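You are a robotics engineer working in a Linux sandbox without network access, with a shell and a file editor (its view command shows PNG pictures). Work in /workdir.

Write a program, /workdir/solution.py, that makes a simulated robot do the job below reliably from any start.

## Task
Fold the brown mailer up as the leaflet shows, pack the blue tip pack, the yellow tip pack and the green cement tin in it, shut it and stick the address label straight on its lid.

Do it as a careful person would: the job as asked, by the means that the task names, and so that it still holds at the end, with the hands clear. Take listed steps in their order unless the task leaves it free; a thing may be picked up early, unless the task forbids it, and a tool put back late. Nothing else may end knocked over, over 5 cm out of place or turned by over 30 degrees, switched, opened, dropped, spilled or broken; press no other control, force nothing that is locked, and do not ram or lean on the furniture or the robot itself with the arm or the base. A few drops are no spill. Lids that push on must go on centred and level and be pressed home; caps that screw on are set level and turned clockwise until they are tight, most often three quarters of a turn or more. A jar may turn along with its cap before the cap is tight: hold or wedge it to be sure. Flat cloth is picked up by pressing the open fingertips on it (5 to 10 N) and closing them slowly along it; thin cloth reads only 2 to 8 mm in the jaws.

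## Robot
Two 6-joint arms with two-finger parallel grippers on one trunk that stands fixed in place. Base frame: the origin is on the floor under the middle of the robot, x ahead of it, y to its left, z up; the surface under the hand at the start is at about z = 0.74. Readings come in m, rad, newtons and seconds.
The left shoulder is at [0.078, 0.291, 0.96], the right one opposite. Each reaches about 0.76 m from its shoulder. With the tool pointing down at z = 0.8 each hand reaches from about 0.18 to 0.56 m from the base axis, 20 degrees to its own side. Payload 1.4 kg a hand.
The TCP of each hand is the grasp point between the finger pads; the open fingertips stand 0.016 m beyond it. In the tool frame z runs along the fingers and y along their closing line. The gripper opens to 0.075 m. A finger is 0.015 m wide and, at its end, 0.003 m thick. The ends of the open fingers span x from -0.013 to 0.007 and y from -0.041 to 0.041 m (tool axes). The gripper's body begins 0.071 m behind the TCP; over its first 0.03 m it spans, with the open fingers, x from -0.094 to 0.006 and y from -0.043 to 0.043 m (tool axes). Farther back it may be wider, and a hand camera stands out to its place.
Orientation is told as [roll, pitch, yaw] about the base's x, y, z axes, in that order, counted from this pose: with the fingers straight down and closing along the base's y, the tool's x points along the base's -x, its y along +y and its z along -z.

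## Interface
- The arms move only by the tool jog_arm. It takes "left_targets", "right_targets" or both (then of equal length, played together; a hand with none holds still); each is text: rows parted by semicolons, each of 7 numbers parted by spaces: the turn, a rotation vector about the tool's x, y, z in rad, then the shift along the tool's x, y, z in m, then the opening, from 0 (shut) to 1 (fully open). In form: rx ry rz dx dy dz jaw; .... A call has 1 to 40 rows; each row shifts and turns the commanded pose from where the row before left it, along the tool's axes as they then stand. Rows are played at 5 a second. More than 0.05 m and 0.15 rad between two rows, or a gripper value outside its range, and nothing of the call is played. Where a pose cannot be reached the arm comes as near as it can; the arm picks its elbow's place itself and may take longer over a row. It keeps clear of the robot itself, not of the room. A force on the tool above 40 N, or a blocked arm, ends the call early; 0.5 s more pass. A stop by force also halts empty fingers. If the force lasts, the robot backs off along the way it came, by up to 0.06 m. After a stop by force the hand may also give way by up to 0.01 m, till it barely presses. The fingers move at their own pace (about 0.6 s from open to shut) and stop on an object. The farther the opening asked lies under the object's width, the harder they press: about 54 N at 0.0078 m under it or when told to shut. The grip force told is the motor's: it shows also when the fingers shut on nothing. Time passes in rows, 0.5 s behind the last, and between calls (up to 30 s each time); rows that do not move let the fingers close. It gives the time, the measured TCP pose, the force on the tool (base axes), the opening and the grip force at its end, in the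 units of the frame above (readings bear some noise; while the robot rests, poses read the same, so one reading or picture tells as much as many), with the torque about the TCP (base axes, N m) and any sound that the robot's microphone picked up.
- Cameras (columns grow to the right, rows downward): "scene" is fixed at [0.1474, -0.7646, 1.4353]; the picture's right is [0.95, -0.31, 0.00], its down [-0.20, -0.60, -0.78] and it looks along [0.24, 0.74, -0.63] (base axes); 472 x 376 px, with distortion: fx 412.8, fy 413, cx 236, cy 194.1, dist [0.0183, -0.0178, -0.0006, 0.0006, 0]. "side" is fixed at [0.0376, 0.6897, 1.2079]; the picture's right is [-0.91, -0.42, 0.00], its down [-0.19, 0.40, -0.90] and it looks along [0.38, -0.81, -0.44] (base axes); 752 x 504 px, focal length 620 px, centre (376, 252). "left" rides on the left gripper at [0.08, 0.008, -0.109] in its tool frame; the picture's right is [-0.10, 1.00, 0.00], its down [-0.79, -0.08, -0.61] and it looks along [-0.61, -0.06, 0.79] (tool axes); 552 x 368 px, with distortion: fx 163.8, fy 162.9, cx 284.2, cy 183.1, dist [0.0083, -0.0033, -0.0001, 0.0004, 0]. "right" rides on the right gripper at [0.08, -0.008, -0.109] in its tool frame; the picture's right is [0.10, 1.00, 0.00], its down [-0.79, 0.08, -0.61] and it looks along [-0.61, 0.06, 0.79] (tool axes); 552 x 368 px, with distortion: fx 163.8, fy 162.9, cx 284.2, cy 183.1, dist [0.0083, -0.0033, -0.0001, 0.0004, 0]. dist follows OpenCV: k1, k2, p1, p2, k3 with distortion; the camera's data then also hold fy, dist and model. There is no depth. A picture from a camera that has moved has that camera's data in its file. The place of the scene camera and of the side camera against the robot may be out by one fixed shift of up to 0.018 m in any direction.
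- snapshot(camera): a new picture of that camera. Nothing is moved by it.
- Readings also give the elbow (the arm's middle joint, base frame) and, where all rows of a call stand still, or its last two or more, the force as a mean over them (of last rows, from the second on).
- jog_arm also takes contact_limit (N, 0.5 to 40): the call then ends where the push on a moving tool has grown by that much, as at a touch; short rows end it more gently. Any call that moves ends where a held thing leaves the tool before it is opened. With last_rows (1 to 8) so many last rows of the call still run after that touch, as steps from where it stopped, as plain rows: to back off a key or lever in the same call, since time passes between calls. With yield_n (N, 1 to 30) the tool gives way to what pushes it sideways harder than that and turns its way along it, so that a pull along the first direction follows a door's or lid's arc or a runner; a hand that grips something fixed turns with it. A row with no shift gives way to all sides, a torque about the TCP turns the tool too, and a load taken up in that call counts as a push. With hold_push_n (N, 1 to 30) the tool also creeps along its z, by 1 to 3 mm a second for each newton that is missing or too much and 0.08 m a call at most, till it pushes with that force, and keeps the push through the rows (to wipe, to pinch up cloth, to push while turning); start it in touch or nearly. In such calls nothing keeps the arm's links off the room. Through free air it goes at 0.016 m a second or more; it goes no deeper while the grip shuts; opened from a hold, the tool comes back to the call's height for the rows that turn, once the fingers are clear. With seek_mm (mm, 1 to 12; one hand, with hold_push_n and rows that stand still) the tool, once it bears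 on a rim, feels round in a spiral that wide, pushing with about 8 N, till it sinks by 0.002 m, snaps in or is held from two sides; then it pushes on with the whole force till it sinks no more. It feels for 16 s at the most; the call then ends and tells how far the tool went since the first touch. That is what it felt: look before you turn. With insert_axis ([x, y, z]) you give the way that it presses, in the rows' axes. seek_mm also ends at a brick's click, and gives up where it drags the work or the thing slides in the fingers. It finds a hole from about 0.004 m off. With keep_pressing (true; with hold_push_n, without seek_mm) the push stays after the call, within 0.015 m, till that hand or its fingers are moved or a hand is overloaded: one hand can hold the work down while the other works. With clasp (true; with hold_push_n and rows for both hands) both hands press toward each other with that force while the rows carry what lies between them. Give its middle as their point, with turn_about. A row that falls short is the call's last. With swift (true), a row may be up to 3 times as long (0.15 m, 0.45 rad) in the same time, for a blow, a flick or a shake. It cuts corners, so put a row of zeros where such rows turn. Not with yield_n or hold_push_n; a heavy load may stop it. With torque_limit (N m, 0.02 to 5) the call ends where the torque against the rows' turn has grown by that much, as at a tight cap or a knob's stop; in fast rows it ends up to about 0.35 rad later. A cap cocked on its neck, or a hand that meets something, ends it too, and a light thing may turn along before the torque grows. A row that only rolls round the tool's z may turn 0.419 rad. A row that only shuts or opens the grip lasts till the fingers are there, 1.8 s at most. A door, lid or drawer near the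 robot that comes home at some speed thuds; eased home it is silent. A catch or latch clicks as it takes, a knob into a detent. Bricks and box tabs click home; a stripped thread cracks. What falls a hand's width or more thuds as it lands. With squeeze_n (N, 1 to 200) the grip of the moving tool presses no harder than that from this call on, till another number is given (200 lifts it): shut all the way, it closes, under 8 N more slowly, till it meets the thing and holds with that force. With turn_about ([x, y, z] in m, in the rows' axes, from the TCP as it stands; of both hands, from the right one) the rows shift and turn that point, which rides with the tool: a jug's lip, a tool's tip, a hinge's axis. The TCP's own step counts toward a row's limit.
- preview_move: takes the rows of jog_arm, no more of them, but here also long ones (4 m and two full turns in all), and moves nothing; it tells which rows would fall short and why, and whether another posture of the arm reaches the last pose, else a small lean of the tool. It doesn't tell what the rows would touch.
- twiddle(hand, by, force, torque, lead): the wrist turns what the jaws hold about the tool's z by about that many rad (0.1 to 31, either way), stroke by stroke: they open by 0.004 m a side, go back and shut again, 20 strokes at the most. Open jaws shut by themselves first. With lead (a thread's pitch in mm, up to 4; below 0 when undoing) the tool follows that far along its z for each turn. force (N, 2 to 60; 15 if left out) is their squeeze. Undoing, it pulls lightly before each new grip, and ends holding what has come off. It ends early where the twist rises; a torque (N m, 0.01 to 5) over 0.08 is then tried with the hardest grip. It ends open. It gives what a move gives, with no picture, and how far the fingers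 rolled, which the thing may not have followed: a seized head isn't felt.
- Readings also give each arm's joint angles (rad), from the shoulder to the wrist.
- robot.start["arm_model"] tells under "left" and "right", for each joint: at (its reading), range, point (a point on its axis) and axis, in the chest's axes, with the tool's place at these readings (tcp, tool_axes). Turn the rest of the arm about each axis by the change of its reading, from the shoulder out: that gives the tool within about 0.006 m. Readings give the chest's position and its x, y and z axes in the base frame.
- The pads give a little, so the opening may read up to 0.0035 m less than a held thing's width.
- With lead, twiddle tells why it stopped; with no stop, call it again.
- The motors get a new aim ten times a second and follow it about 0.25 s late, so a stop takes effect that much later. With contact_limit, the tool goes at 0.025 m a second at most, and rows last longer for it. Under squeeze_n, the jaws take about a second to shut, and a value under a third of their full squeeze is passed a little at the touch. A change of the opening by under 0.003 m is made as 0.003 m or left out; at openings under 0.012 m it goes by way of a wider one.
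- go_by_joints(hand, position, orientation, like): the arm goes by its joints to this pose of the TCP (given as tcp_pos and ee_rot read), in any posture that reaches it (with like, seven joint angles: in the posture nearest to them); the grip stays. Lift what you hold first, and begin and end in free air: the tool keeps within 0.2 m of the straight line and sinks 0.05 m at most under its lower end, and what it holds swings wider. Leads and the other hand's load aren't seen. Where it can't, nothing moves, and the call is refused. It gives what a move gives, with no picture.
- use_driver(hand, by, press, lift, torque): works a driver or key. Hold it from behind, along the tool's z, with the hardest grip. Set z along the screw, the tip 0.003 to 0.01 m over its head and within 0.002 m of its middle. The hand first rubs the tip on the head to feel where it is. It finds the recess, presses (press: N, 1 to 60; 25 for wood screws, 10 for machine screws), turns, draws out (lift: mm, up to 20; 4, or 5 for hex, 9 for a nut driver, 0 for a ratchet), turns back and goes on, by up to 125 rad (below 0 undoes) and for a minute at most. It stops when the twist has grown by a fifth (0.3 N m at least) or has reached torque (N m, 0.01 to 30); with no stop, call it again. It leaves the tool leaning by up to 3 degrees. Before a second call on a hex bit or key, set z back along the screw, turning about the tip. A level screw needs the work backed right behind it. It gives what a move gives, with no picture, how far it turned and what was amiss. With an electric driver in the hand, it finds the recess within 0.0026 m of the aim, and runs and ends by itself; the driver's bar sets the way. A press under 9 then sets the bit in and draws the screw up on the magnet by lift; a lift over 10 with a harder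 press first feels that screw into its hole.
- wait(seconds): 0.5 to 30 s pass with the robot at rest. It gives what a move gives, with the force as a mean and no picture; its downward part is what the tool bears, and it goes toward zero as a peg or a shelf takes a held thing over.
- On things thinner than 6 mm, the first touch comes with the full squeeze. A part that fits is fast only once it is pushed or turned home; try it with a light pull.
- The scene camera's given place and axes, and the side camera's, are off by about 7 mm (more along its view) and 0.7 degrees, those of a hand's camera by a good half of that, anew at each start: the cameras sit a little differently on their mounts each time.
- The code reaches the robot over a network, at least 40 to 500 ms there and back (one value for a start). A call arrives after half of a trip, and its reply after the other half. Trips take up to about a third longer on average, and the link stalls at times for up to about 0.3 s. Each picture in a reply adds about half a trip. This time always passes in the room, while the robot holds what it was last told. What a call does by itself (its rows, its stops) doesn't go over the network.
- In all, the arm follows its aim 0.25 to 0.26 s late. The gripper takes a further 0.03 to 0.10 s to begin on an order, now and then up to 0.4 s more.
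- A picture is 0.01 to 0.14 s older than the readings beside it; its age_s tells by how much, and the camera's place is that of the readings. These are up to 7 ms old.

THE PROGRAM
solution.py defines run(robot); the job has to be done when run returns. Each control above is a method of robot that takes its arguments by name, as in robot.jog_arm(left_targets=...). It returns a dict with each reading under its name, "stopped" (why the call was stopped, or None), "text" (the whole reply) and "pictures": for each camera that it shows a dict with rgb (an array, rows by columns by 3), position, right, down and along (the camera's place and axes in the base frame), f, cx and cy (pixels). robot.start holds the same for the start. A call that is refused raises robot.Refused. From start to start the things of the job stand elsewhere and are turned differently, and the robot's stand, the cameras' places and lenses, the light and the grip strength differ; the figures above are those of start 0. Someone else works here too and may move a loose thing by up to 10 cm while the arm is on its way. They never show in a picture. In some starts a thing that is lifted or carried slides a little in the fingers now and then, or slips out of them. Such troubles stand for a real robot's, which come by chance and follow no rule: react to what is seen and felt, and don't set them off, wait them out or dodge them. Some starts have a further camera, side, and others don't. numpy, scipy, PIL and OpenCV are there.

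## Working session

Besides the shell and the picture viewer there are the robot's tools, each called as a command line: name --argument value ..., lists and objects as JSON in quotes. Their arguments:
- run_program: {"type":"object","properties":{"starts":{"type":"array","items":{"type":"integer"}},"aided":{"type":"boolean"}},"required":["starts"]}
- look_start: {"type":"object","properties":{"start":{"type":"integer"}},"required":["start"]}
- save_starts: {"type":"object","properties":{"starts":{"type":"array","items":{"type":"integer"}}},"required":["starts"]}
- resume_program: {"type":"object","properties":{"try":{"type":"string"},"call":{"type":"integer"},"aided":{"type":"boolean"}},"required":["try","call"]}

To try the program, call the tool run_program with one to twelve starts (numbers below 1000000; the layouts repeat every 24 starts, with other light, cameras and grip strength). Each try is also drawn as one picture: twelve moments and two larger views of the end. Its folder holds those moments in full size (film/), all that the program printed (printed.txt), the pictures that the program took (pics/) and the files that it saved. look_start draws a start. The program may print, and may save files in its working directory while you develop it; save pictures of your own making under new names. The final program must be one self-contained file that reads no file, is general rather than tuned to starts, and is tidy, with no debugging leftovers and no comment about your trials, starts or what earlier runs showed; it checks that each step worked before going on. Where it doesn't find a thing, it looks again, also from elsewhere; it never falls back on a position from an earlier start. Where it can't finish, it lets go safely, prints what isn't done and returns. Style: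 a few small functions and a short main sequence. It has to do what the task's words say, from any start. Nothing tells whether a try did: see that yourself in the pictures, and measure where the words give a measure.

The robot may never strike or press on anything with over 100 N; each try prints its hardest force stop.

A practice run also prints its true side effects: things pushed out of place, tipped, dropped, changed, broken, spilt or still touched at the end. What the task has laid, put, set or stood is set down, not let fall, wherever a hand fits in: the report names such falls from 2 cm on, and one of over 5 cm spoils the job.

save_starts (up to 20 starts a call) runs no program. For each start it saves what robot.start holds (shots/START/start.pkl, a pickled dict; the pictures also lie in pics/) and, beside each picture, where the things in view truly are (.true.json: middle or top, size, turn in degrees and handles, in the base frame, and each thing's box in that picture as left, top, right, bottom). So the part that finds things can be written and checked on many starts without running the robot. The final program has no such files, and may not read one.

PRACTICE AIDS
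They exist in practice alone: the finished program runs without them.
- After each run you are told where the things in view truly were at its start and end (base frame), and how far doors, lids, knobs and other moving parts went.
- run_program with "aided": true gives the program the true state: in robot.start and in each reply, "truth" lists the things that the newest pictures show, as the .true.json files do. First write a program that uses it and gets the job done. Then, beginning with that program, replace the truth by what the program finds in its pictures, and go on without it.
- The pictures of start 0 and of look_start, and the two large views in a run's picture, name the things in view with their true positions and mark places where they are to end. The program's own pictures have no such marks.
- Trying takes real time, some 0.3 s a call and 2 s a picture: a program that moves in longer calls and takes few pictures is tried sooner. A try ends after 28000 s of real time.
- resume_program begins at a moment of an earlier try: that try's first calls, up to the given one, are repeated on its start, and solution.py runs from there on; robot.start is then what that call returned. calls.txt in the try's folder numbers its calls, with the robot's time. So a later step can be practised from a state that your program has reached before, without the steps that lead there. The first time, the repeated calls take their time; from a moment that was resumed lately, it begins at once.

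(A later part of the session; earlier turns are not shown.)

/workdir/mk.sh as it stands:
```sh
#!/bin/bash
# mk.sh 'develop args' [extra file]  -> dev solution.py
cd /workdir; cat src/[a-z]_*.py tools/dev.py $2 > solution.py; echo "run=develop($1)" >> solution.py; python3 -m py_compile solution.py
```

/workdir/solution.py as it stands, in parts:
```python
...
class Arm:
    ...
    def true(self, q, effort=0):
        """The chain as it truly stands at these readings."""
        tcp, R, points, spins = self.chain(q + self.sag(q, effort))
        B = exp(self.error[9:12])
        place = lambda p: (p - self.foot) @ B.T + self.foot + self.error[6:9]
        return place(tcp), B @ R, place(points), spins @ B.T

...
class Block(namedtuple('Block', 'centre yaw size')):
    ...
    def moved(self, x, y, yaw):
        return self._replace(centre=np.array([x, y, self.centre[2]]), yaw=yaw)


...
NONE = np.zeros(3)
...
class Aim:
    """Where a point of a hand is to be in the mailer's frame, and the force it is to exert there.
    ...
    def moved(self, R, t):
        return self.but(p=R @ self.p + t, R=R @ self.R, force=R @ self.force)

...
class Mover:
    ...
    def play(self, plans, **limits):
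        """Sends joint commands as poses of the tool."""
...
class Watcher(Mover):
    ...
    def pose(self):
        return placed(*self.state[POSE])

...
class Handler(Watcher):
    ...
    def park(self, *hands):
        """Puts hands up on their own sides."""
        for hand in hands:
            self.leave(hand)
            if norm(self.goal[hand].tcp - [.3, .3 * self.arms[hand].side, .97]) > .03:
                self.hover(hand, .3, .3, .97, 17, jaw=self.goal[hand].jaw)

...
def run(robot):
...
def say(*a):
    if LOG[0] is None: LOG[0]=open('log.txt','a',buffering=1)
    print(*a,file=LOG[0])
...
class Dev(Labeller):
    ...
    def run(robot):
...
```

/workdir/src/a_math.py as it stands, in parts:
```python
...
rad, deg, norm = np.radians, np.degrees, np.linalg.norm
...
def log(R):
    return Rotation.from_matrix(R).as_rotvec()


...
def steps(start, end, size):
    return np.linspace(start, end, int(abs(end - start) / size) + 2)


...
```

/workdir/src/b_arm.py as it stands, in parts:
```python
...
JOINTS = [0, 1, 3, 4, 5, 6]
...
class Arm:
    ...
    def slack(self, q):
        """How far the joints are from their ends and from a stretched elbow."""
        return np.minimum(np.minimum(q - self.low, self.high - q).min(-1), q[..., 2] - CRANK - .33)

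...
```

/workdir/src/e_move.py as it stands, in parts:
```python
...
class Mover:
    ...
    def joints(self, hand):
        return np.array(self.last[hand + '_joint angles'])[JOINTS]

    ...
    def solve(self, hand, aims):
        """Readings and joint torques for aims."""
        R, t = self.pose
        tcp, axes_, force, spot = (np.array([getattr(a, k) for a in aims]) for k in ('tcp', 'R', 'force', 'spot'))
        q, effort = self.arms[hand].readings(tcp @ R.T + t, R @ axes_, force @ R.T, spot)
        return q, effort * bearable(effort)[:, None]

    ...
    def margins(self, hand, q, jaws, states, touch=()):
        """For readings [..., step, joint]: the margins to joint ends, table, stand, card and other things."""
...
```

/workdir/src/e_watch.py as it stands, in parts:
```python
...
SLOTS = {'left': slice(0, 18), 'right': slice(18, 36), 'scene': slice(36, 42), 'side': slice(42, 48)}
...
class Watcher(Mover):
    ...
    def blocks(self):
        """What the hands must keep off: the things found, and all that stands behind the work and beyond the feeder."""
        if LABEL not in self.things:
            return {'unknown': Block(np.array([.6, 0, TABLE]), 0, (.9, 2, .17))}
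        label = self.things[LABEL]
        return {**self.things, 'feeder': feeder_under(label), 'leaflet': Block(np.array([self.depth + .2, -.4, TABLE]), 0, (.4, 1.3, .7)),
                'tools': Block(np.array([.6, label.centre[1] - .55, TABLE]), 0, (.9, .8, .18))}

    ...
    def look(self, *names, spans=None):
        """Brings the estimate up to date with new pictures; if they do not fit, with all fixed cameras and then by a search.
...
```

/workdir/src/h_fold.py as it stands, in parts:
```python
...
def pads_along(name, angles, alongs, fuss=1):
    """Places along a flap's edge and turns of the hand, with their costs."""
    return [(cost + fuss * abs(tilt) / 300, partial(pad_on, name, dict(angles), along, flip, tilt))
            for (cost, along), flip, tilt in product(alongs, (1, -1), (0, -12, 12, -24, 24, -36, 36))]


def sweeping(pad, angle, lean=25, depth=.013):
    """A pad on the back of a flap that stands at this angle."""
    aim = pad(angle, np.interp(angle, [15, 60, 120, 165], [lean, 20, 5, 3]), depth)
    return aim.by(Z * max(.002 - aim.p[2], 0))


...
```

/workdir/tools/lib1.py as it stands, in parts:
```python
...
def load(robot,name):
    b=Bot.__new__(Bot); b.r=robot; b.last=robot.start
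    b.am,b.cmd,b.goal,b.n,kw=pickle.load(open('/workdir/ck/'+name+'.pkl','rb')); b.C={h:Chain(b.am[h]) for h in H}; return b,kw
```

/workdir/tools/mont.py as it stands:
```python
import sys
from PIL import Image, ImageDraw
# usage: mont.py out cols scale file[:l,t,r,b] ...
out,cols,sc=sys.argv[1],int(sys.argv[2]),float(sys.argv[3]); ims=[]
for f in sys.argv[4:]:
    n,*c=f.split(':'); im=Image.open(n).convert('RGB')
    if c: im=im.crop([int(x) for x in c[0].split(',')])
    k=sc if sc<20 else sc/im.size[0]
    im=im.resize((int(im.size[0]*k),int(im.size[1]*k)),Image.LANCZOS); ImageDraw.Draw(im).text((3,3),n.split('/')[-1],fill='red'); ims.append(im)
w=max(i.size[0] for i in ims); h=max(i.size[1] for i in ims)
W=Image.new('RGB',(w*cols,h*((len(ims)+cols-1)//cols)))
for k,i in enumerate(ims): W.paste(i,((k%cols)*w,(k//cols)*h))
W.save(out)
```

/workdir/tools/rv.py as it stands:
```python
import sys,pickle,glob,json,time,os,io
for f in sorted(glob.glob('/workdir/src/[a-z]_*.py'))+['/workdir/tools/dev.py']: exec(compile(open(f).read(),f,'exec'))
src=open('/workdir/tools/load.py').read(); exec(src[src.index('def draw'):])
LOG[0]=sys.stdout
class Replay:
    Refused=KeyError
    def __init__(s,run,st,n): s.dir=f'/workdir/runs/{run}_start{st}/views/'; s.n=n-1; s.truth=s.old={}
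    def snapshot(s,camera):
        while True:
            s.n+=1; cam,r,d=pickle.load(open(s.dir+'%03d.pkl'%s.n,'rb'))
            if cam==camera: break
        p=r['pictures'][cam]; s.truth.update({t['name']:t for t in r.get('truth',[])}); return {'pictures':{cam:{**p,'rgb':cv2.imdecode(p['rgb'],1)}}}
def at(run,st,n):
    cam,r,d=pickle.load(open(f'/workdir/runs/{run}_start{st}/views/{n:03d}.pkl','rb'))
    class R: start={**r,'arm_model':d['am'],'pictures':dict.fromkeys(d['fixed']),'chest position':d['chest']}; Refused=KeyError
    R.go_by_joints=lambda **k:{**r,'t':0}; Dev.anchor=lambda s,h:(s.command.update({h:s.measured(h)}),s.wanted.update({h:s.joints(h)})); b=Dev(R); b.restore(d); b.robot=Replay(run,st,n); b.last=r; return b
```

View /workdir/v/m.png

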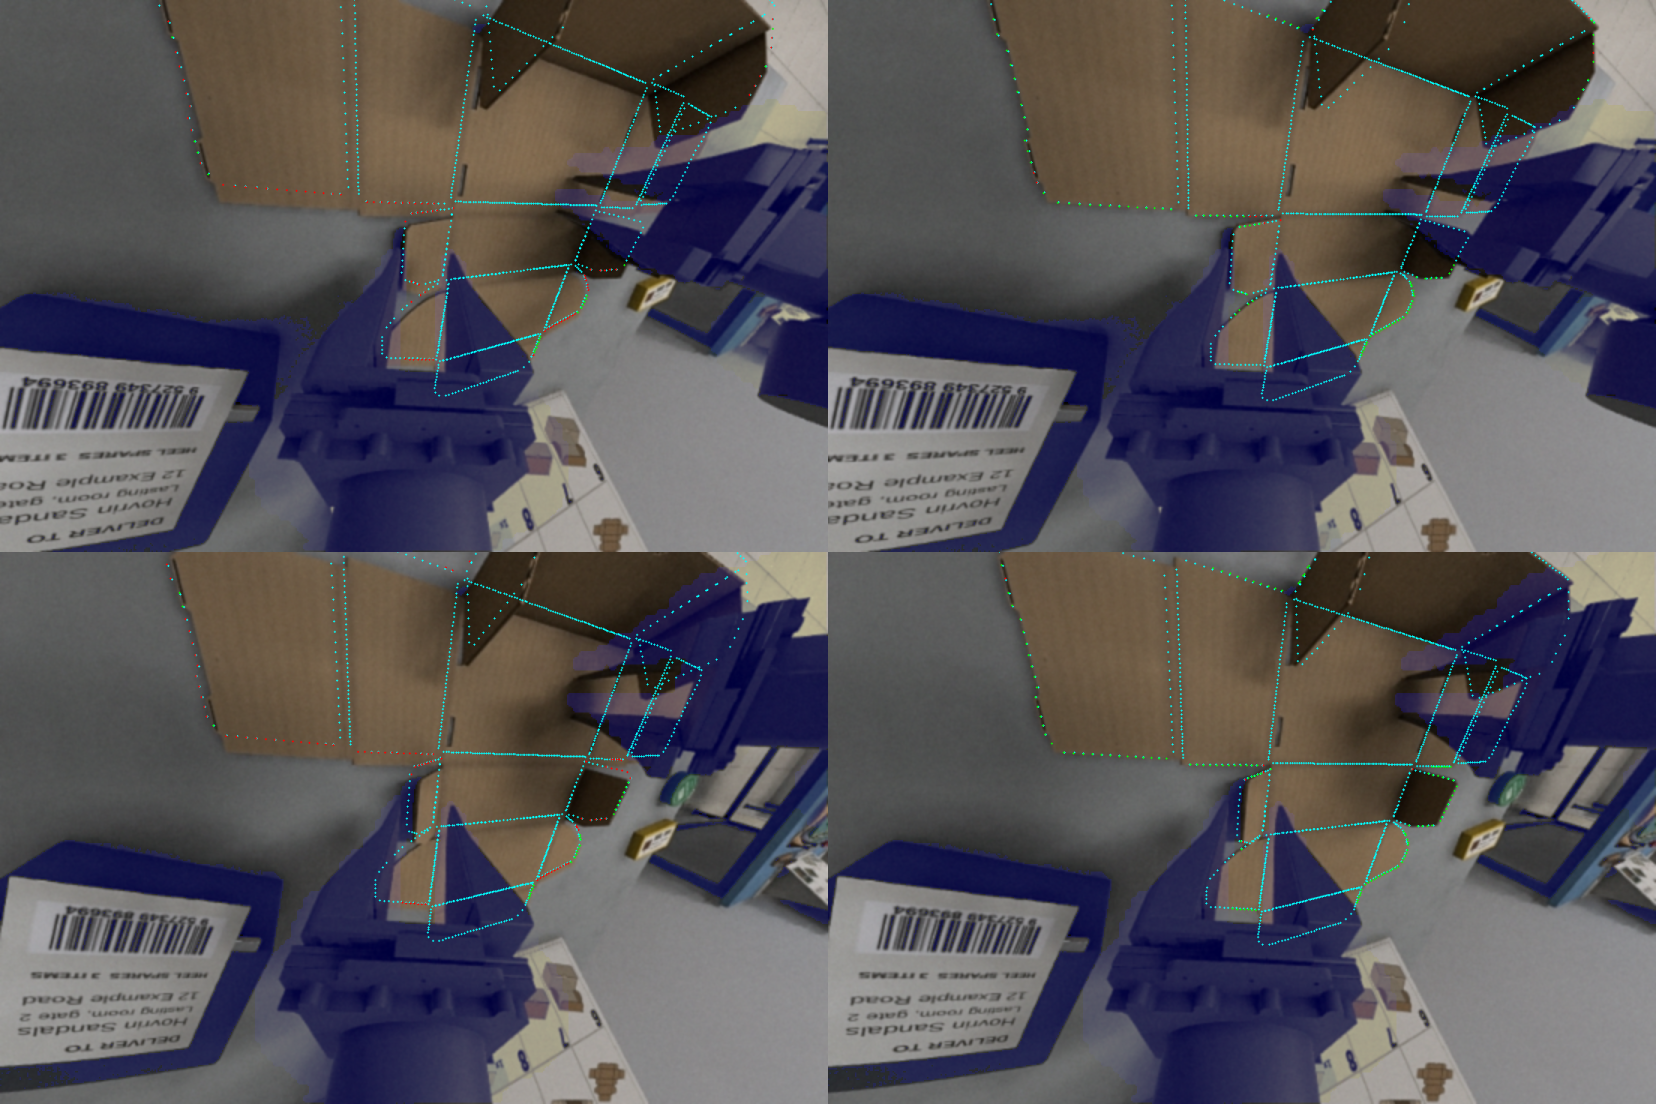

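```bash
cd /workdir && sed -n '270,290p;338,356p' runs/162_start180/calls.txt | cut -c1-260; cat src/b_arm.py
```

```text
270 485.6 s jog_arm
271 485.9 s snapshot
272 488.2 s jog_arm
273 489.4 s jog_arm
274 490.6 s jog_arm
275 491.8 s jog_arm
276 492.9 s jog_arm
277 494.1 s jog_arm
278 495.3 s jog_arm
279 496.6 s jog_arm
280 497.6 s go_by_joints
281 498.5 s go_by_joints
282 500.3 s jog_arm
283 502.4 s jog_arm
284 503.4 s go_by_joints
285 504.4 s go_by_joints
286 509.8 s jog_arm
287 513.8 s jog_arm
288 514.7 s go_by_joints
289 516.3 s jog_arm
290 516.6 s snapshot
338 596.5 s snapshot
339 598.9 s jog_arm
340 600.1 s jog_arm
341 601.2 s jog_arm
342 602.4 s jog_arm
343 603.6 s jog_arm
344 604.8 s jog_arm
345 606.0 s jog_arm
346 607.3 s jog_arm
347 608.5 s jog_arm
348 609.4 s jog_arm
349 610.4 s go_by_joints
350 611.4 s go_by_joints
351 613.4 s jog_arm
352 615.2 s jog_arm
353 616.2 s go_by_joints
354 617.2 s go_by_joints
355 622.0 s jog_arm
356 626.0 s jog_arm


# ---------------------------------------------------------------- the arms

JOINTS = [0, 1, 3, 4, 5, 6]
GAIN = np.array([80, 80, 80, 10, 10, 10.])
LAG = np.array([.142, .142, .142, .162, .162, .162])
FRICTION = np.array([2.5, 4.5, 4, 3, 2.5, 4]) * 1e-3
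SAG = rad([.05, .05, .02, .29, .6, 0])
SHOULDER, UPPER, FORE, CRANK, DROP = .02, .264, .2523, .2404, .074
WRIST = np.array([-.044, 0, -.1663])
TIP = np.array([0, 0, .016])
OPEN = .075


def balls_along(a, b, r, n):
    return [(*p, r) for p in np.linspace(a, b, n)]


def hand_balls():
    """Spheres that fill the shut hand, in tool axes, and the way each one goes as the jaws open."""
    finger = [(-.003, .0015, .013, .003), (.003, .0015, .013, .003), (.002, .002, .005, .004), (-.008, .002, .005, .004)]
    finger += balls_along((.001, .003, -.005), (-.018, .003, -.005), .005, 3)
    finger += balls_along((-.001, .005, -.018), (-.029, .005, -.018), .007, 3)
    finger += balls_along((-.005, .009, -.036), (-.048, .009, -.038), .011, 4)
    finger += balls_along((-.009, .015, -.058), (-.08, .015, -.058), .015, 4)
    body = [b for y in (-.03, 0, .03) for b in balls_along((-.012, y, -.078), (-.076, y, -.078), .018, 3)]
    body += balls_along((-.044, 0, -.105), (-.044, 0, -.166), .031, 3)
    body += balls_along((0, 0, -.125), (.055, 0, -.125), .01, 4) + [(.085, 0, -.117, .02)]
    balls = np.vstack([finger, np.array(finger) * [1, -1, 1, 1], body])
    return balls, np.repeat([.5, -.5, 0], [len(finger), len(finger), len(body)])


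HAND, SPREAD = hand_balls()
LINKS = [.032, .032, .032, .028, .028, .05, .068, .066, .056, .049, .046, .042, .045, .045, .045, .045]


class Arm:
    """Closed-form kinematics. error holds six joint offsets, then the mount's shift and turn."""

    def __init__(self, model, chest, error):
        self.side = np.sign(model['point'][0][1])
        self.foot = np.array([*model['point'][0][:2], model['point'][1][2]]) + chest
        self.low, self.high = np.array(model['range'])[JOINTS].T
        self.error, self.load = error, np.zeros((0, 4))

    def chain(self, q):
        """TCP, tool axes, joint points and joint axes of the nominal arm."""
        q = np.moveaxis(np.asarray(q), -1, 0)[..., None]
        out = U * np.cos(q[0]) - V * self.side * np.sin(q[0])
        across = np.cross(Z, out)
        way = lambda angle: out * np.sin(angle) + Z * np.cos(angle)
        pitch = q[1] + q[2] + q[3]
        shoulder = self.foot + SHOULDER * out
        elbow = shoulder + UPPER * way(q[1])
        knuckle = elbow + FORE * way(q[1] + q[2] - CRANK)
        wrist = knuckle + DROP * way(pitch)
        swing = way(pitch - np.pi / 2)
        z = way(pitch) * np.sin(q[4]) - across * self.side * np.cos(q[4])
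        x = -swing * np.cos(q[5]) + np.cross(z, swing) * self.side * np.sin(q[5])
        R = np.stack([x, np.cross(z, x), z], -1)
        points = np.stack([self.foot + 0 * out, shoulder, elbow, knuckle, wrist, wrist], -2)
        spins = np.stack([0 * out - Z * self.side, across, across, across, swing * self.side, -z * self.side], -2)
        return wrist - R @ WRIST, R, points, spins

    def joints(self, tcp, R):
        """Nominal joint angles for a pose; out of reach, the elbow's angle is below its range."""
        wrist = tcp + R @ WRIST - self.foot
        out = unit(wrist * [1, 1, 0])
        z = R[..., 2]
        pitch = np.arctan2(-dot(z, out), -z[..., 2]) + np.pi
        r = dot(wrist, out) - SHOULDER - DROP * np.sin(pitch)
        h = wrist[..., 2] - DROP * np.cos(pitch)
        c = (r * r + h * h - UPPER ** 2 - FORE ** 2) / (2 * UPPER * FORE)
        bend = np.arccos(np.clip(c, -1, 1))
        q1 = np.arctan2(r, h) - np.arctan2(FORE * np.sin(bend), UPPER + FORE * np.cos(bend))
        swing = -out * np.cos(pitch)[..., None] + Z * np.sin(pitch)[..., None]
        return np.stack([-self.side * np.arctan2(out[..., 1], out[..., 0]), q1,
                         bend + CRANK - np.maximum(c - 1, 0), pitch - q1 - bend - CRANK,
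                         np.arccos(np.clip(-self.side * dot(z, np.cross(Z, out)), -1, 1)),
                         np.arctan2(self.side * dot(R[..., 0], np.cross(z, swing)), -dot(R[..., 0], swing))], -1)

    def slack(self, q):
        """How far the joints are from their ends and from a stretched elbow."""
        return np.minimum(np.minimum(q - self.low, self.high - q).min(-1), q[..., 2] - CRANK - .33)

    def effort(self, q, force, point=TIP):
        """Joint torques that put a force on the work at a point of the tool."""
        tcp, R, points, spins = self.chain(q)
        return dot(np.cross(spins, (tcp + apply(R, point))[..., None, :] - points), np.asarray(force)[..., None, :])

    def sag(self, q, effort=0):
        """How far the links stand from their readings, by offsets and under load."""
        tcp, R, points, spins = self.chain(q)
        middles = np.stack([points[..., 1:3, :].mean(-2), points[..., 2:4, :].mean(-2), points[..., 4, :],
                            tcp + R @ [-.03, 0, -.09]], -2)
        borne = np.array([[12, 10, 8, 8], [12, 10, 8, 8], [0, 10, 8, 8], [0, 0, 8, 8], [0, 0, 0, 8], [0, 0, 0, 8]])
        load = dot(np.cross(borne @ middles - borne.sum(1)[:, None] * points, -Z), spins) - effort
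        return self.error[:6] + SAG * load + np.tanh(load / .1) * [0, 0, 0, .0024, 0, 0]

    def true(self, q, effort=0):
        """The chain as it truly stands at these readings."""
        tcp, R, points, spins = self.chain(q + self.sag(q, effort))
        B = exp(self.error[9:12])
        place = lambda p: (p - self.foot) @ B.T + self.foot + self.error[6:9]
        return place(tcp), B @ R, place(points), spins @ B.T

    def readings(self, tcp, R, force=np.zeros(3), point=TIP):
        """Readings at which the tool truly has this pose, and the torques for the force."""
        B = exp(self.error[9:12])
        q = self.joints((tcp - self.foot - self.error[6:9]) @ B + self.foot, B.T @ R)
        effort = self.effort(q, force, point)
        return q - self.sag(q, effort), effort

    def balls(self, q, jaw):
        """Spheres that fill hand and arm: centres and radii."""
        tcp, R, points, spins = self.true(q)
        hand = HAND[:, :3] + SPREAD[:, None] * V * np.asarray(jaw)[..., None, None]
        shoulder, elbow, knuckle, wrist = (points[..., k, :] for k in (1, 2, 3, 4))
        swing, down = spins[..., 4, :] * self.side, unit(wrist - knuckle)
        crook = elbow + np.cross(unit(knuckle - elbow), .045 * spins[..., 2, :]) - .018 * self.side * spins[..., 2, :]
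        arm = [wrist - .072 * swing, wrist - .035 * swing, wrist + .035 * swing, wrist + .07 * swing + .022 * down,
               wrist + .07 * swing - .015 * down, knuckle + .015 * down]
        arm += [crook + (knuckle - crook) * k for k in np.linspace(.12, .84, 6)]
        arm += [shoulder + (elbow - shoulder) * k for k in np.linspace(.25, 1, 4)]
        hand, load = (tcp[..., None, :] + p @ np.swapaxes(R, -1, -2) for p in (hand, self.load[:, :3]))
        return np.concatenate([hand, np.stack(arm, -2), load], -2), np.r_[HAND[:, 3], LINKS, self.load[:, 3]]


def bearable(effort):
    """The share of these joint torques that can be asked for before an arm counts as blocked."""
    return 1 / np.maximum(abs(effort / GAIN / LAG).max(-1), 1)


def gap_between(a, b):
    """Least distance between two sets of spheres."""
    d = dot(a[0], a[0])[..., :, None] + dot(b[0], b[0])[..., None, :] - 2 * a[0] @ np.swapaxes(b[0], -1, -2)
    return (np.sqrt(np.maximum(d, 0)) - a[1][:, None] - b[1]).min((-1, -2))
```

```bash
cd /workdir
./mk.sh "source='162',stage=7,stop=8,tries=1,peek=2,steps=(8,),noside=1"; grep '^== 8' runs/162_start180/log.txt
```

```text
== 8 stand_back_ear right call 255 t 447.0
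```

resume_program --try "162_start180" --call 255 --aided true

```text
start 180: the program ran to its end; ended at 509 s after 49 calls; force stops 1, the hardest at 40 N; side effects: parcel right back ear is still touched; picture: runs/163_start180/film.png
truly, at the start (base frame, m): brown mailer middle [0.434, -0.084, 0.741], turned -81.0 degrees; blue tip pack middle [0.406, 0.233, 0.749], turned 107.0 degrees; brown mailer inside top [0.437, -0.083, 0.743], turned -81.0 degrees; yellow tip pack middle [0.589, 0.238, 0.749], turned 104.0 degrees; green cement tin middle [0.498, 0.234, 0.748], turned -135.0 degrees; address label middle [0.57, -0.384, 0.815], turned -115.0 degrees; brown mailer right front ear middle [0.362, -0.217, 0.741], turned to -0.0 degrees (shut 90.0, open 0.0); brown mailer front wall middle [0.342, -0.098, 0.741], turned to -0.0 degrees (shut 90.0, open 0.0); brown mailer right outer wall middle [0.455, -0.217, 0.741], turned to -0.0 degrees (shut 90.0, open 0.0); brown mailer right wall top middle [0.461, -0.257, 0.741], turned to 0.0 degrees (shut 90.0, open 0.0); brown mailer right inner wall middle [0.467, -0.295, 0.741], turned to 0.0 degrees (shut 90.0, open 0.0); brown mailer right back ear middle [0.543, -0.188, 0.741], turned to 0.0 degrees (shut 90.0, open 0.0); brown mailer back wall middle [0.526, -0.069, 0.741], turned to -0.0 degrees (shut 90.0, open 0.0); brown mailer left front ear middle [0.324, 0.02, 0.741], turned to -0.0 degrees (shut 90.0, open 0.0); brown mailer left outer wall middle [0.412, 0.049, 0.741], turned to -0.0 degrees (shut 90.0, open 0.0); brown mailer right lid wing middle [0.633, -0.168, 0.741], turned to 0.0 degrees (shut 90.0, open 0.0)
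truly, at the end (base frame, m): brown mailer middle [0.42, -0.074, 0.742], turned -83.0 degrees; blue tip pack middle [0.406, 0.233, 0.749], turned 107.0 degrees; brown mailer inside top [0.424, -0.074, 0.743], turned -83.0 degrees; yellow tip pack middle [0.589, 0.238, 0.749], turned 104.0 degrees; green cement tin middle [0.498, 0.234, 0.748], turned -135.0 degrees; address label middle [0.57, -0.384, 0.815], turned -115.0 degrees; brown mailer right back ear middle [0.525, -0.171, 0.763], turned to 56.7 degrees (shut 90.0, open 0.0); brown mailer back wall middle [0.513, -0.063, 0.742], turned to -0.0 degrees (shut 90.0, open 0.0); brown mailer right lid wing middle [0.617, -0.165, 0.742], turned to 0.3 degrees (shut 90.0, open 0.0); brown mailer left back ear middle [0.5, 0.031, 0.767], turned to 91.1 degrees (shut 90.0, open 0.0); brown mailer front wall middle [0.348, -0.084, 0.774], turned to 62.8 degrees (shut 90.0, open 0.0); brown mailer right outer wall middle [0.437, -0.208, 0.742], turned to -0.0 degrees (shut 90.0, open 0.0); brown mailer left front ear middle [0.358, 0.017, 0.784], turned to 81.5 degrees (shut 90.0, open 0.0); brown mailer right wall top middle [0.442, -0.248, 0.742], turned to 0.2 degrees (shut 90.0, open 0.0); brown mailer left outer wall middle [0.404, 0.06, 0.742], turned to -0.0 degrees (shut 90.0, open 0.0); brown mailer lid middle [0.604, -0.051, 0.742], turned to 0.0 degrees (shut 90.0, open 0.0)
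truly, parts that move: brown mailer right front ear turns from 90 (shut) to 0 (open) degrees: -0 at the start, -7.7 to 156.2 on the way, 81.6 at the end; brown mailer front wall turns from 90 (shut) to 0 (open) degrees: -0 at the start, -0 to 137.8 on the way, 62.8 at the end; brown mailer right outer wall turns from 90 (shut) to 0 (open) degrees: -0 at the start, -0 to 0.1 on the way, -0 at the end; brown mailer right wall top turns from 90 (shut) to 0 (open) degrees: 0 at the start, 0 to 0.2 on the way, 0.2 at the end; brown mailer right inner wall turns from 90 (shut) to 0 (open) degrees: 0 at the start, -0.1 to 0 on the way, -0 at the end; brown mailer right back ear turns from 90 (shut) to 0 (open) degrees: 0 at the start, 0 to 98.1 on the way, 56.7 at the end; brown mailer back wall turns from 90 (shut) to 0 (open) degrees: -0 at the start, -0 to -0 on the way, -0 at the end; brown mailer left front ear turns from 90 (shut) to 0 (open) degrees: -0 at the start, -5.7 to 155.9 on the way, 81.5 at the end
FAILED at stage 8 a move was cut short: stopped in row 2 (right hand): the force on the tool passed its limit at 40 N (the readings are from after the stop); the commanded pose is now the measured one
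```

```bash
cd /workdir && cut -c1-220 runs/163_start180/log.txt; ls runs/163_start180/peek; python3 tools/mont.py v/m.png 4 1 $(ls runs/163_start180/peek/*step* runs/163_start180/peek/*follow* | tail -12)
```

```text
== 8 stand_back_ear right call 255 t 448.1
  pair 0 107 0.62 [26 212 53 46] 0.74 [20 213 9 105] [45]
  look 259 l q0.95 n151 [397 -90] -88.4 err[-1 -1] -0.3 lbe95(91) rfe91(82)
  look 262 r q0.99 n109 [400 -87] -88.2 err[2 2] -0.1 
  floor 263 r [154 86 -2] d[1 -1 -2] F[0 0 -2] w45.0 | [415 -93 741] -88 tilt0 FR63 lbe91 lfe82
  seated 266 r [145 89 -4] d[-3 2 -1] F[-6 0 -10] w45.6 | [415 -93 741] -88 tilt0 FR63 lbe91 lfe82
  pried 269 r [129 89 38] d[-1 2 -1] F[-5 0 -3] w45.6 | [415 -93 741] -88 tilt0 FR63 lbe91 lfe82 rbe48 rfe82
  look 275 lrs q0.91 n347 [400 -89] -88.2 err[2 -1] -0.1 rbe22(22)
  pair 1 313 0.12 [24 238 39 22] 0.74 [20 212 9 106] [30]
  look 277 r q0.92 n120 [409 -89] -88.4 err[11 0] -0.3 rfe90(82)
   step 34 r [136 88 15] d[2 1 -3] F[0 0 0] w30.0 l [-27 24 4] d[2 1 1] F[0 0 -21] w30.0 | [415 -93 741] -88 tilt0 FR63 lbe91 lfe82 rbe27
   step 47 r [129 89 26] d[2 2 -1] F[-1 0 0] w30.0 l [-26 23 5] d[4 1 2] F[0 0 -21] w30.0 | [415 -93 741] -88 tilt0 FR63 lbe91 lfe82 rbe42
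   step 60 r [123 93 30] d[5 6 -4] F[-1 -1 1] w30.0 l [-26 24 5] d[3 2 2] F[0 0 -21] w30.0 | [415 -93 741] -88 tilt0 FR63 lbe91 lfe82 rbe50 rfe82
   step 73 r [106 98 35] d[-2 11 -4] F[-1 -2 1] w30.0 l [-25 24 5] d[4 1 2] F[0 0 -20] w30.0 | [415 -93 741] -88 tilt0 FR63 lbe91 lfe82 rbe69 rfe82
   step 86 r [98 105 33] d[-1 17 -8] F[0 -4 3] w30.0 l [-27 25 5] d[2 2 2] F[0 1 -21] w30.0 | [415 -93 741] -88 tilt0 FR63 lbe91 lfe82 rbe77
   step 99 r [89 121 29] d[-1 34 -12] F[1 -7 4] w30.0 l [-27 25 5] d[2 3 2] F[0 1 -21] w30.0 | [415 -93 741] -88 tilt0 FR63 lbe91 lfe82 rbe86
   step 112 r [83 131 24] d[1 43 -15] F[1 -11 7] w30.3 l [-27 27 5] d[2 4 2] F[-1 3 -21] w30.0 | [415 -92 741] -88 tilt0 FR63 lbe91 lfe82 rbe98
  NOTE 300 stopped in row 2 (right hand): the force on the tool passed its limit at 40 N (the readings are from after the stop); the commanded pose is now the measured one
  anchor 301 left [0 1 -1] 1.0
  anchor 302 right [2 0 3] 1.9
  follow 176 r [72 134 29] d[0 0 0] F[0 0 0] w30.0 | [420 -74 742] -83 tilt0 FR63 lbe91 lfe82 rbe57
  FAILED 304 a move was cut short: stopped in row 2 (right hand): the force on the tool passed its limit at 40 N (the readings are from after the stop); the commanded pose is now the measured one
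GAVE UP
264_floor.png
265_floor.png
267_seated.png
268_seated.png
270_pried.png
271_pried.png
280_step.png
281_step.png
283_step.png
284_step.png
286_step.png
287_step.png
289_step.png
290_step.png
292_step.png
293_step.png
295_step.png
296_step.png
298_step.png
299_step.png
303_follow.png
304_follow.png
```

View /workdir/v/m.png

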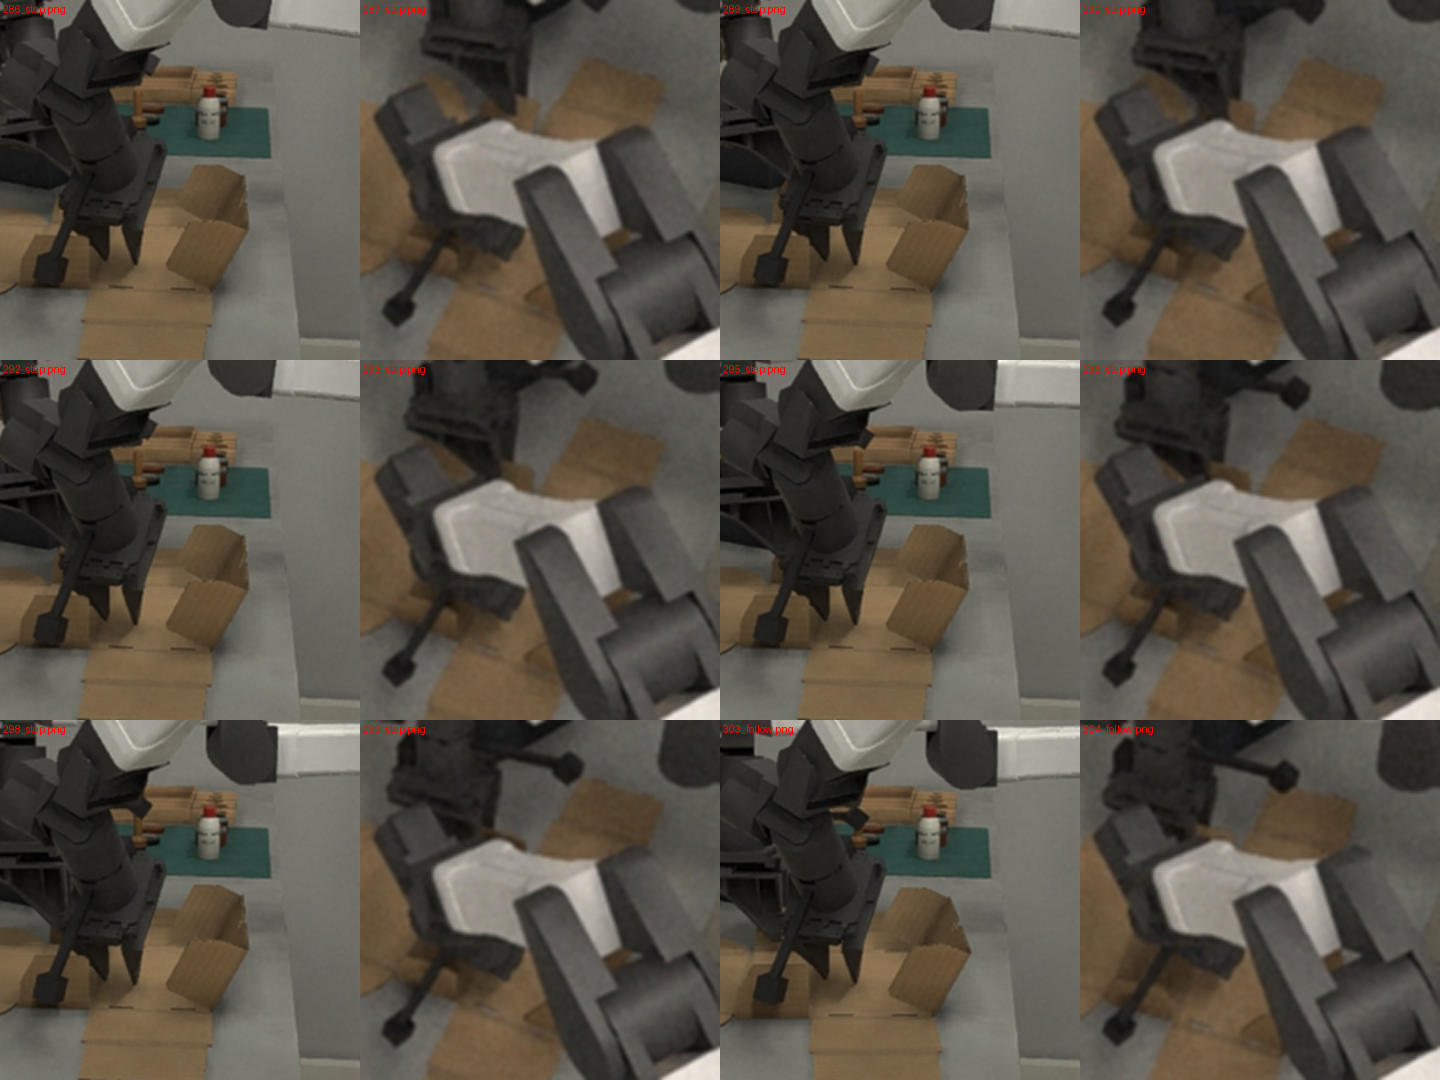

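```bash
cd /workdir && cat > /tmp/a.py <<'E'
exec(open('/workdir/tools/rv.py').read())
b=at('163',180,277); b.look('right')
arm=b.arms['right']; print(arm.low,arm.high); print('q now',b.joints('right'), 'err',deg(arm.error[:6]))
name='right back ear'; pads=pads_along(name,b.angles,[(0,.008)])
print(len(pads))
for k,(c,pad) in enumerate(pads):
    aims=[sweeping(pad,a) for a in np.linspace(22,176,6)]
    q,e=b.solve('right',aims); m=b.margins('right',q[None],np.full((1,6),.03),[{name:a} for a in np.linspace(22,176,6)],[name])[0].min(0)
    print(k,'%.2f'%c,m.round(3))
    if k==1:
        q,e=b.solve('right',[sweeping(pad,a) for a in steps(22,176,14)]); print(np.c_[steps(22,176,14),q,arm.slack(q)])
d=pickle.load(open('/workdir/runs/163_start180/views/304.pkl','rb'))[2]; print(d['wanted'])
print({n:(t.centre,t.yaw) for n,t in b.blocks().items()})
E
python3 /tmp/a.py; grep -n "def feeder_under" -A5 src/*.py; grep -n "^FEEDER" src/*.py
```

```text
  look 277 r q0.92 n120 [409 -89] -88.4 err[11 0] -0.3 rfe90(82)
[-2.58 -1.54  0.03 -1.54  0.03 -2.06] [3.02 2.06 3.05 1.54 3.11 2.06]
q now [ 0.02  1.09  0.94  1.18  1.2  -0.08] err [-0.15 -0.72  0.57  9.74 -2.45 -1.71]
14
0 0.00 [0.53 0.03 0.22 0.04 0.02]
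1 0.04 [-0.07  0.02  0.25  0.04  0.02]
[[ 22.     0.05   1.2    0.87   1.12   1.19  -0.04   0.3 ]
 [ 34.83   0.07   1.18   0.87   1.14   1.21  -0.02   0.29]
 [ 47.67   0.09   1.16   0.85   1.16   1.23   0.01   0.28]
 [ 60.5    0.12   1.15   0.84   1.17   1.25   0.04   0.27]
 [ 73.33   0.16   1.15   0.81   1.19   1.3    0.1    0.24]
 [ 86.17   0.19   1.16   0.77   1.21   1.35   0.14   0.2 ]
 [ 99.     0.23   1.19   0.72   1.24   1.4    0.19   0.15]
 [111.83   0.26   1.22   0.66   1.27   1.44   0.23   0.08]
 [124.67   0.29   1.26   0.59   1.3    1.48   0.27   0.02]
 [137.5    0.31   1.29   0.55   1.31   1.48   0.29  -0.02]
 [150.33   0.32   1.32   0.52   1.31   1.49   0.3   -0.05]
 [163.17   0.33   1.35   0.5    1.31   1.5    0.31  -0.07]
 [176.     0.34   1.37   0.5    1.29   1.5    0.32  -0.07]]
2 0.04 [0.88 0.03 0.2  0.04 0.02]
3 0.08 [-0.67  0.05  0.25  0.06  0.03]
4 0.08 [1.11 0.03 0.18 0.03 0.02]
5 0.12 [-1.04  0.1   0.23  0.08  0.05]
6 0.12 [0.85 0.03 0.17 0.01 0.03]
7 0.00 [-1.04  0.03  0.23  0.03  0.04]
8 0.04 [-1.1   0.03  0.24  0.04  0.03]
9 0.04 [-0.93  0.03  0.22  0.02  0.04]
10 0.08 [-1.02  0.03  0.26  0.04  0.03]
11 0.08 [-0.82  0.02  0.19  0.01  0.06]
12 0.12 [-1.09  0.03  0.28  0.04  0.02]
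13 0.12 [-0.71  0.    0.16 -0.01  0.07]
{'left': array([ 0.6 ,  1.  ,  1.3 ,  0.47,  0.86, -1.03]), 'right': array([0.25, 1.24, 0.67, 1.03, 1.49, 0.23])}
{'address label': (array([ 0.55, -0.38,  0.81]), np.float64(-115.625)), 'blue tip pack': (array([0.39, 0.24, 0.75]), np.float64(107.0)), 'yellow tip pack': (array([0.57, 0.24, 0.75]), np.float64(103.4375)), 'green cement tin': (array([0.48, 0.24, 0.75]), np.float64(0.0)), 'feeder': (array([ 0.58, -0.39,  0.78]), np.float64(-115.625)), 'leaflet': (array([ 0.93, -0.4 ,  0.74]), 0), 'tools': (array([ 0.6 , -0.93,  0.74]), 0)}
src/c_box.py:91:def feeder_under(label):
src/c_box.py-92-    return Block(label.centre + turn(Z, label.yaw) @ V * .026 - Z * FEEDER[2] / 2, label.yaw, FEEDER)
src/c_box.py-93-
src/c_box.py-94-
src/c_box.py-95-def card_gaps(centres, radii, angles):
src/c_box.py-96-    """Distance of spheres, given in the mailer's frame, from each panel that stands off the table."""
src/c_box.py:7:FEEDER = .12, .118, .075
```

```bash
cd /workdir && grep -h offsets runs/162_start*/log.txt runs/157_start*/log.txt | cut -c1-150; cat > /tmp/a.py <<'E'
import glob,pickle,re,numpy as np,sys
exec(open('/workdir/tools/rv.py').read())
rows=[]
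for d in glob.glob('/workdir/runs/162_start*')+glob.glob('/workdir/runs/157_start*')+glob.glob('/workdir/runs/152_start*'):
    for l in open(d+'/log.txt'):
        m=re.match(r'  look (\d+) ([lr]) q(\S+) .*err\[(\S+) (\S+)\]',l)
        if m:
            try: cam,r,s=pickle.load(open(d+'/views/%03d.pkl'%int(m[1]),'rb'))
            except Exception as e: continue
            q=np.array(r[cam+'_joint angles'])[JOINTS]; off=s['state'][SLOTS[cam]][:6]
            rows.append((q[3]+off[3],q[3],q[4],q[5],q[2],int(m[4]),int(m[5]),d[-12:],m[1],cam))
rows.sort(reverse=True)
for r in rows[:30]: print('%.2f %.2f q4 %.2f q5 %.2f q2 %.2f'%r[:5],*r[5:])
print(len(rows))
for r in rows:
    if np.hypot(r[5],r[6])>6: print('BIG %.2f %.2f q4 %.2f q5 %.2f q2 %.2f'%r[:5],*r[5:])
E
python3 /tmp/a.py
```

```text
  offsets [ 0.2  0.   0.1  1.7  0.3 -2.7] [-0.2 -0.   0.3  9.6 -2.5 -1.8] [-0.02  0.   -0.15]
  offsets [-0.4  0.1  0.5  2.3 -0.5  0. ] [-0.3 -0.1  0.1  0.3 -1.2 -1.1] [-0.01  0.    0.05]
  offsets [-0.2 -0.1 -0.  -1.4  0.9  0.6] [-0.1 -0.1  0.2  0.5 -1.7 -1.6] [ 0.    0.   -0.16]
  offsets [ 0.3  0.2  0.3  3.5  1.9 -1.9] [ 0.4 -0.   0.1 -1.5  1.1 -0.6] [-0.    0.    0.13]
  offsets [-0.3  0.1  0.2  1.9 -1.1 -2.9] [-0.2 -0.   0.1 -2.3 -0.8 -3.4] [ 0.   -0.   -0.24]
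  offsets [-0.4  0.  -0.1  0.1 -1.4 -1.6] [-0.3 -0.1  0.1 -4.9 -0.4  0.1] [0.01 0.   0.07]
  offsets [-0.4 -0.2  0.2  3.7 -2.5  1.5] [-0.1 -0.1  0.3  1.7  0.9  2. ] [-0.01 -0.   -0.69]
  offsets [-0.8 -0.2  0.1  2.3 -2.4 -1.8] [-0.7  0.2  0.1 -0.3 -2.8  3.6] [-0.01  0.    0.1 ]
  offsets [ 0.1 -0.2 -0.1  0.4  0.5 -0.4] [ 0.2 -0.2  0.1 -2.   0.6  0.4] [ 0.    0.   -0.23]
  offsets [ 0.1  0.3 -0.1 -1.3 -1.3 -0.6] [ 0.2 -0.2  0.1  1.   2.7 -0.4] [ 0.   -0.   -0.83]
  offsets [ 0.2 -0.3  0.1 -1.5  0.7  1.5] [ 0.2  0.   0.2 -0.7  0.9 -2.9] [ 0.   -0.   -0.14]
  offsets [ 0.1 -0.   0.1 -0.7  1.8 -2.3] [-0.1  0.1  0.4  2.9 -0.6 -0.5] [-0.01  0.    0.34]
  offsets [-0.3  0.   0.2  2.  -1.1 -0.9] [-0.  -0.2  0.1  0.2  0.2  1.7] [-0.01 -0.   -0.53]
  offsets [-0.5  0.1  0.2  0.5 -1.7  1.2] [-0.2 -0.2  0.1  1.2 -0.5  4.6] [0.   0.   0.37]
  offsets [-0.2 -0.2 -0.1 -1.9 -1.6  3.9] [-0.2 -0.   0.4  0.8  0.  -1.6] [ 0.   -0.    0.21]
  offsets [ 0.3 -0.4 -0.  -2.2  1.8 -4. ] [ 0.4 -0.6  0.   0.6  1.6  2. ] [0.   0.   0.42]
  offsets [-0.1  0.2  0.4  3.7 -0.6 -0.8] [ 0.1 -0.1 -0.1  1.5  0.1  2.4] [-0.01  0.    0.3 ]
  offsets [ 0.1 -0.   0.   1.3  1.7 -0.7] [-0.1 -0.1 -0.  -1.3 -1.6  0.7] [ 0.   0.  -0.2]
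  offsets [-0.   0.   0.1  1.8  0.3 -2.5] [-0.1 -0.1  0.3  9.6 -2.4 -1.6] [-0.02  0.   -0.06]
  offsets [-0.5  0.2  0.5  2.3 -0.6  0.5] [-0.3  0.   0.1  0.3 -1.2 -1. ] [-0.    0.    0.04]
  offsets [-0.1 -0.  -0.1 -1.5  0.9  0.5] [-0.2 -0.1  0.3  0.5 -1.7 -1.7] [-0.    0.   -0.33]
  offsets [ 0.4  0.2  0.1  3.6  2.  -2.3] [ 0.3 -0.  -0.  -1.4  1.1 -0.7] [-0.    0.   -0.02]
  offsets [ 0.1 -0.1  0.   0.2  0.5 -0.1] [ 0.1 -0.2  0.3 -2.1  0.6  0.3] [-0.    0.   -0.29]
  offsets [ 0.1 -0.3  0.1 -1.4  0.7  1.4] [ 0.1  0.   0.3 -0.8  0.9 -2.4] [-0.  -0.  -0.1]
1.50 1.47 q4 1.13 q5 1.09 q2 0.98 3 0 162_start180 761 left
1.49 1.52 q4 1.12 q5 1.02 q2 0.98 -2 -2 162_start182 610 left
1.48 1.49 q4 1.16 q5 1.07 q2 1.03 -1 0 152_start124 580 left
1.47 1.50 q4 1.12 q5 1.02 q2 1.02 0 0 157_start158 663 left
1.47 1.51 q4 1.11 q5 1.11 q2 1.02 -2 2 157_start152 690 left
1.47 1.46 q4 1.13 q5 1.04 q2 1.04 -3 1 157_start164 638 left
1.47 1.44 q4 1.22 q5 0.79 q2 0.81 0 1 157_start146 139 left
1.46 1.49 q4 1.13 q5 1.00 q2 1.04 -1 0 157_start166 619 left
1.46 1.42 q4 1.22 q5 0.76 q2 0.81 0 -1 152_start121 379 left
1.44 1.43 q4 1.16 q5 1.03 q2 1.08 -2 -2 157_start150 649 left
1.43 1.43 q4 1.13 q5 1.05 q2 1.09 -2 1 162_start188 602 left
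1.43 1.36 q4 1.15 q5 1.05 q2 1.12 -1 2 157_start153 610 left
1.43 1.40 q4 1.15 q5 1.02 q2 1.10 0 1 157_start157 609 left
1.42 1.41 q4 1.13 q5 1.06 q2 1.15 -3 -1 152_start116 594 left
1.42 1.38 q4 1.14 q5 1.03 q2 1.12 -1 -2 162_start181 588 left
1.41 1.38 q4 1.39 q5 0.93 q2 0.94 1 0 157_start156 650 left
1.41 1.38 q4 1.24 q5 0.81 q2 0.92 1 1 162_start187 104 left
1.41 1.37 q4 1.42 q5 0.92 q2 0.95 1 1 152_start125 718 left
1.41 1.38 q4 1.15 q5 1.07 q2 1.13 -3 -1 152_start122 659 left
1.41 1.38 q4 1.16 q5 1.08 q2 1.17 -1 1 162_start184 621 left
1.41 1.41 q4 1.16 q5 1.07 q2 1.17 -2 -2 162_start185 580 left
1.39 1.36 q4 1.22 q5 0.77 q2 0.95 0 -1 152_start121 442 left
1.38 1.38 q4 1.54 q5 0.42 q2 0.59 0 0 157_start164 333 left
1.37 1.33 q4 1.57 q5 0.44 q2 0.60 3 -1 162_start181 333 left
1.37 1.36 q4 1.60 q5 0.48 q2 0.68 0 -2 152_start116 301 left
1.37 1.36 q4 1.57 q5 0.39 q2 0.59 -1 -1 157_start150 309 left
1.36 1.33 q4 1.57 q5 0.33 q2 0.75 1 1 162_start184 334 left
1.36 1.30 q4 1.48 q5 0.44 q2 0.65 2 -2 162_start183 340 left
1.36 1.40 q4 0.87 q5 -1.82 q2 0.79 2 0 152_start123 82 left
1.36 1.35 q4 1.55 q5 0.45 q2 0.64 1 1 162_start188 335 left
1957
BIG 1.35 1.18 q4 1.21 q5 -0.08 q2 0.92 11 0 162_start180 271 right
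BIG 1.34 1.17 q4 1.23 q5 -0.04 q2 0.99 10 2 162_start180 338 right
BIG 1.22 1.05 q4 1.18 q5 -0.11 q2 0.85 13 2 157_start156 241 right
BIG 1.06 0.89 q4 1.53 q5 0.04 q2 1.04 6 2 157_start156 232 right
BIG 0.13 0.14 q4 0.96 q5 0.25 q2 2.44 8 1 162_start190 418 right
BIG 0.09 0.07 q4 1.04 q5 0.35 q2 2.43 6 3 152_start120 447 right
```

```bash
cd /workdir && cat > /tmp/todo.txt <<'E'
b.park('right')
arm=b.arms['right']
q0=np.array([.3,.55,1.3,.8,1.45,.2])
def go(q):
    p,R=arm.true(q)[:2]; a=Aim(p,R,.03,point=NONE).moved(b.pose[0].T,-b.pose[0].T@b.pose[1])
    b.play({'right':(list(np.linspace(b.wanted['right'],q,8)[1:]),[.03]*7,q,a)})
    say(q,b.joints('right'),b.last['right_wrist_force'],b.last['right_ft_torque'],b.last['right_tcp_pos'])
for k in .8,1.,1.1,1.15,1.2,1.25,1.3,1.35,1.4:
    q=q0.copy(); q[0]=.5; q[1]=.6; q[2]=1.; q[3]=k; go(q)
E
python3 - <<'E'
import subprocess
t=open('/tmp/todo.txt').read()
subprocess.run(['/workdir/mk.sh',"source='162',stage=7,noside=1,todo=%r"%t])
E
tail -1 solution.py | cut -c1-100
```

```text
run=develop(source='162',stage=7,noside=1,todo="b.park('right')\narm=b.arms['right']\nq0=np.array([.
```

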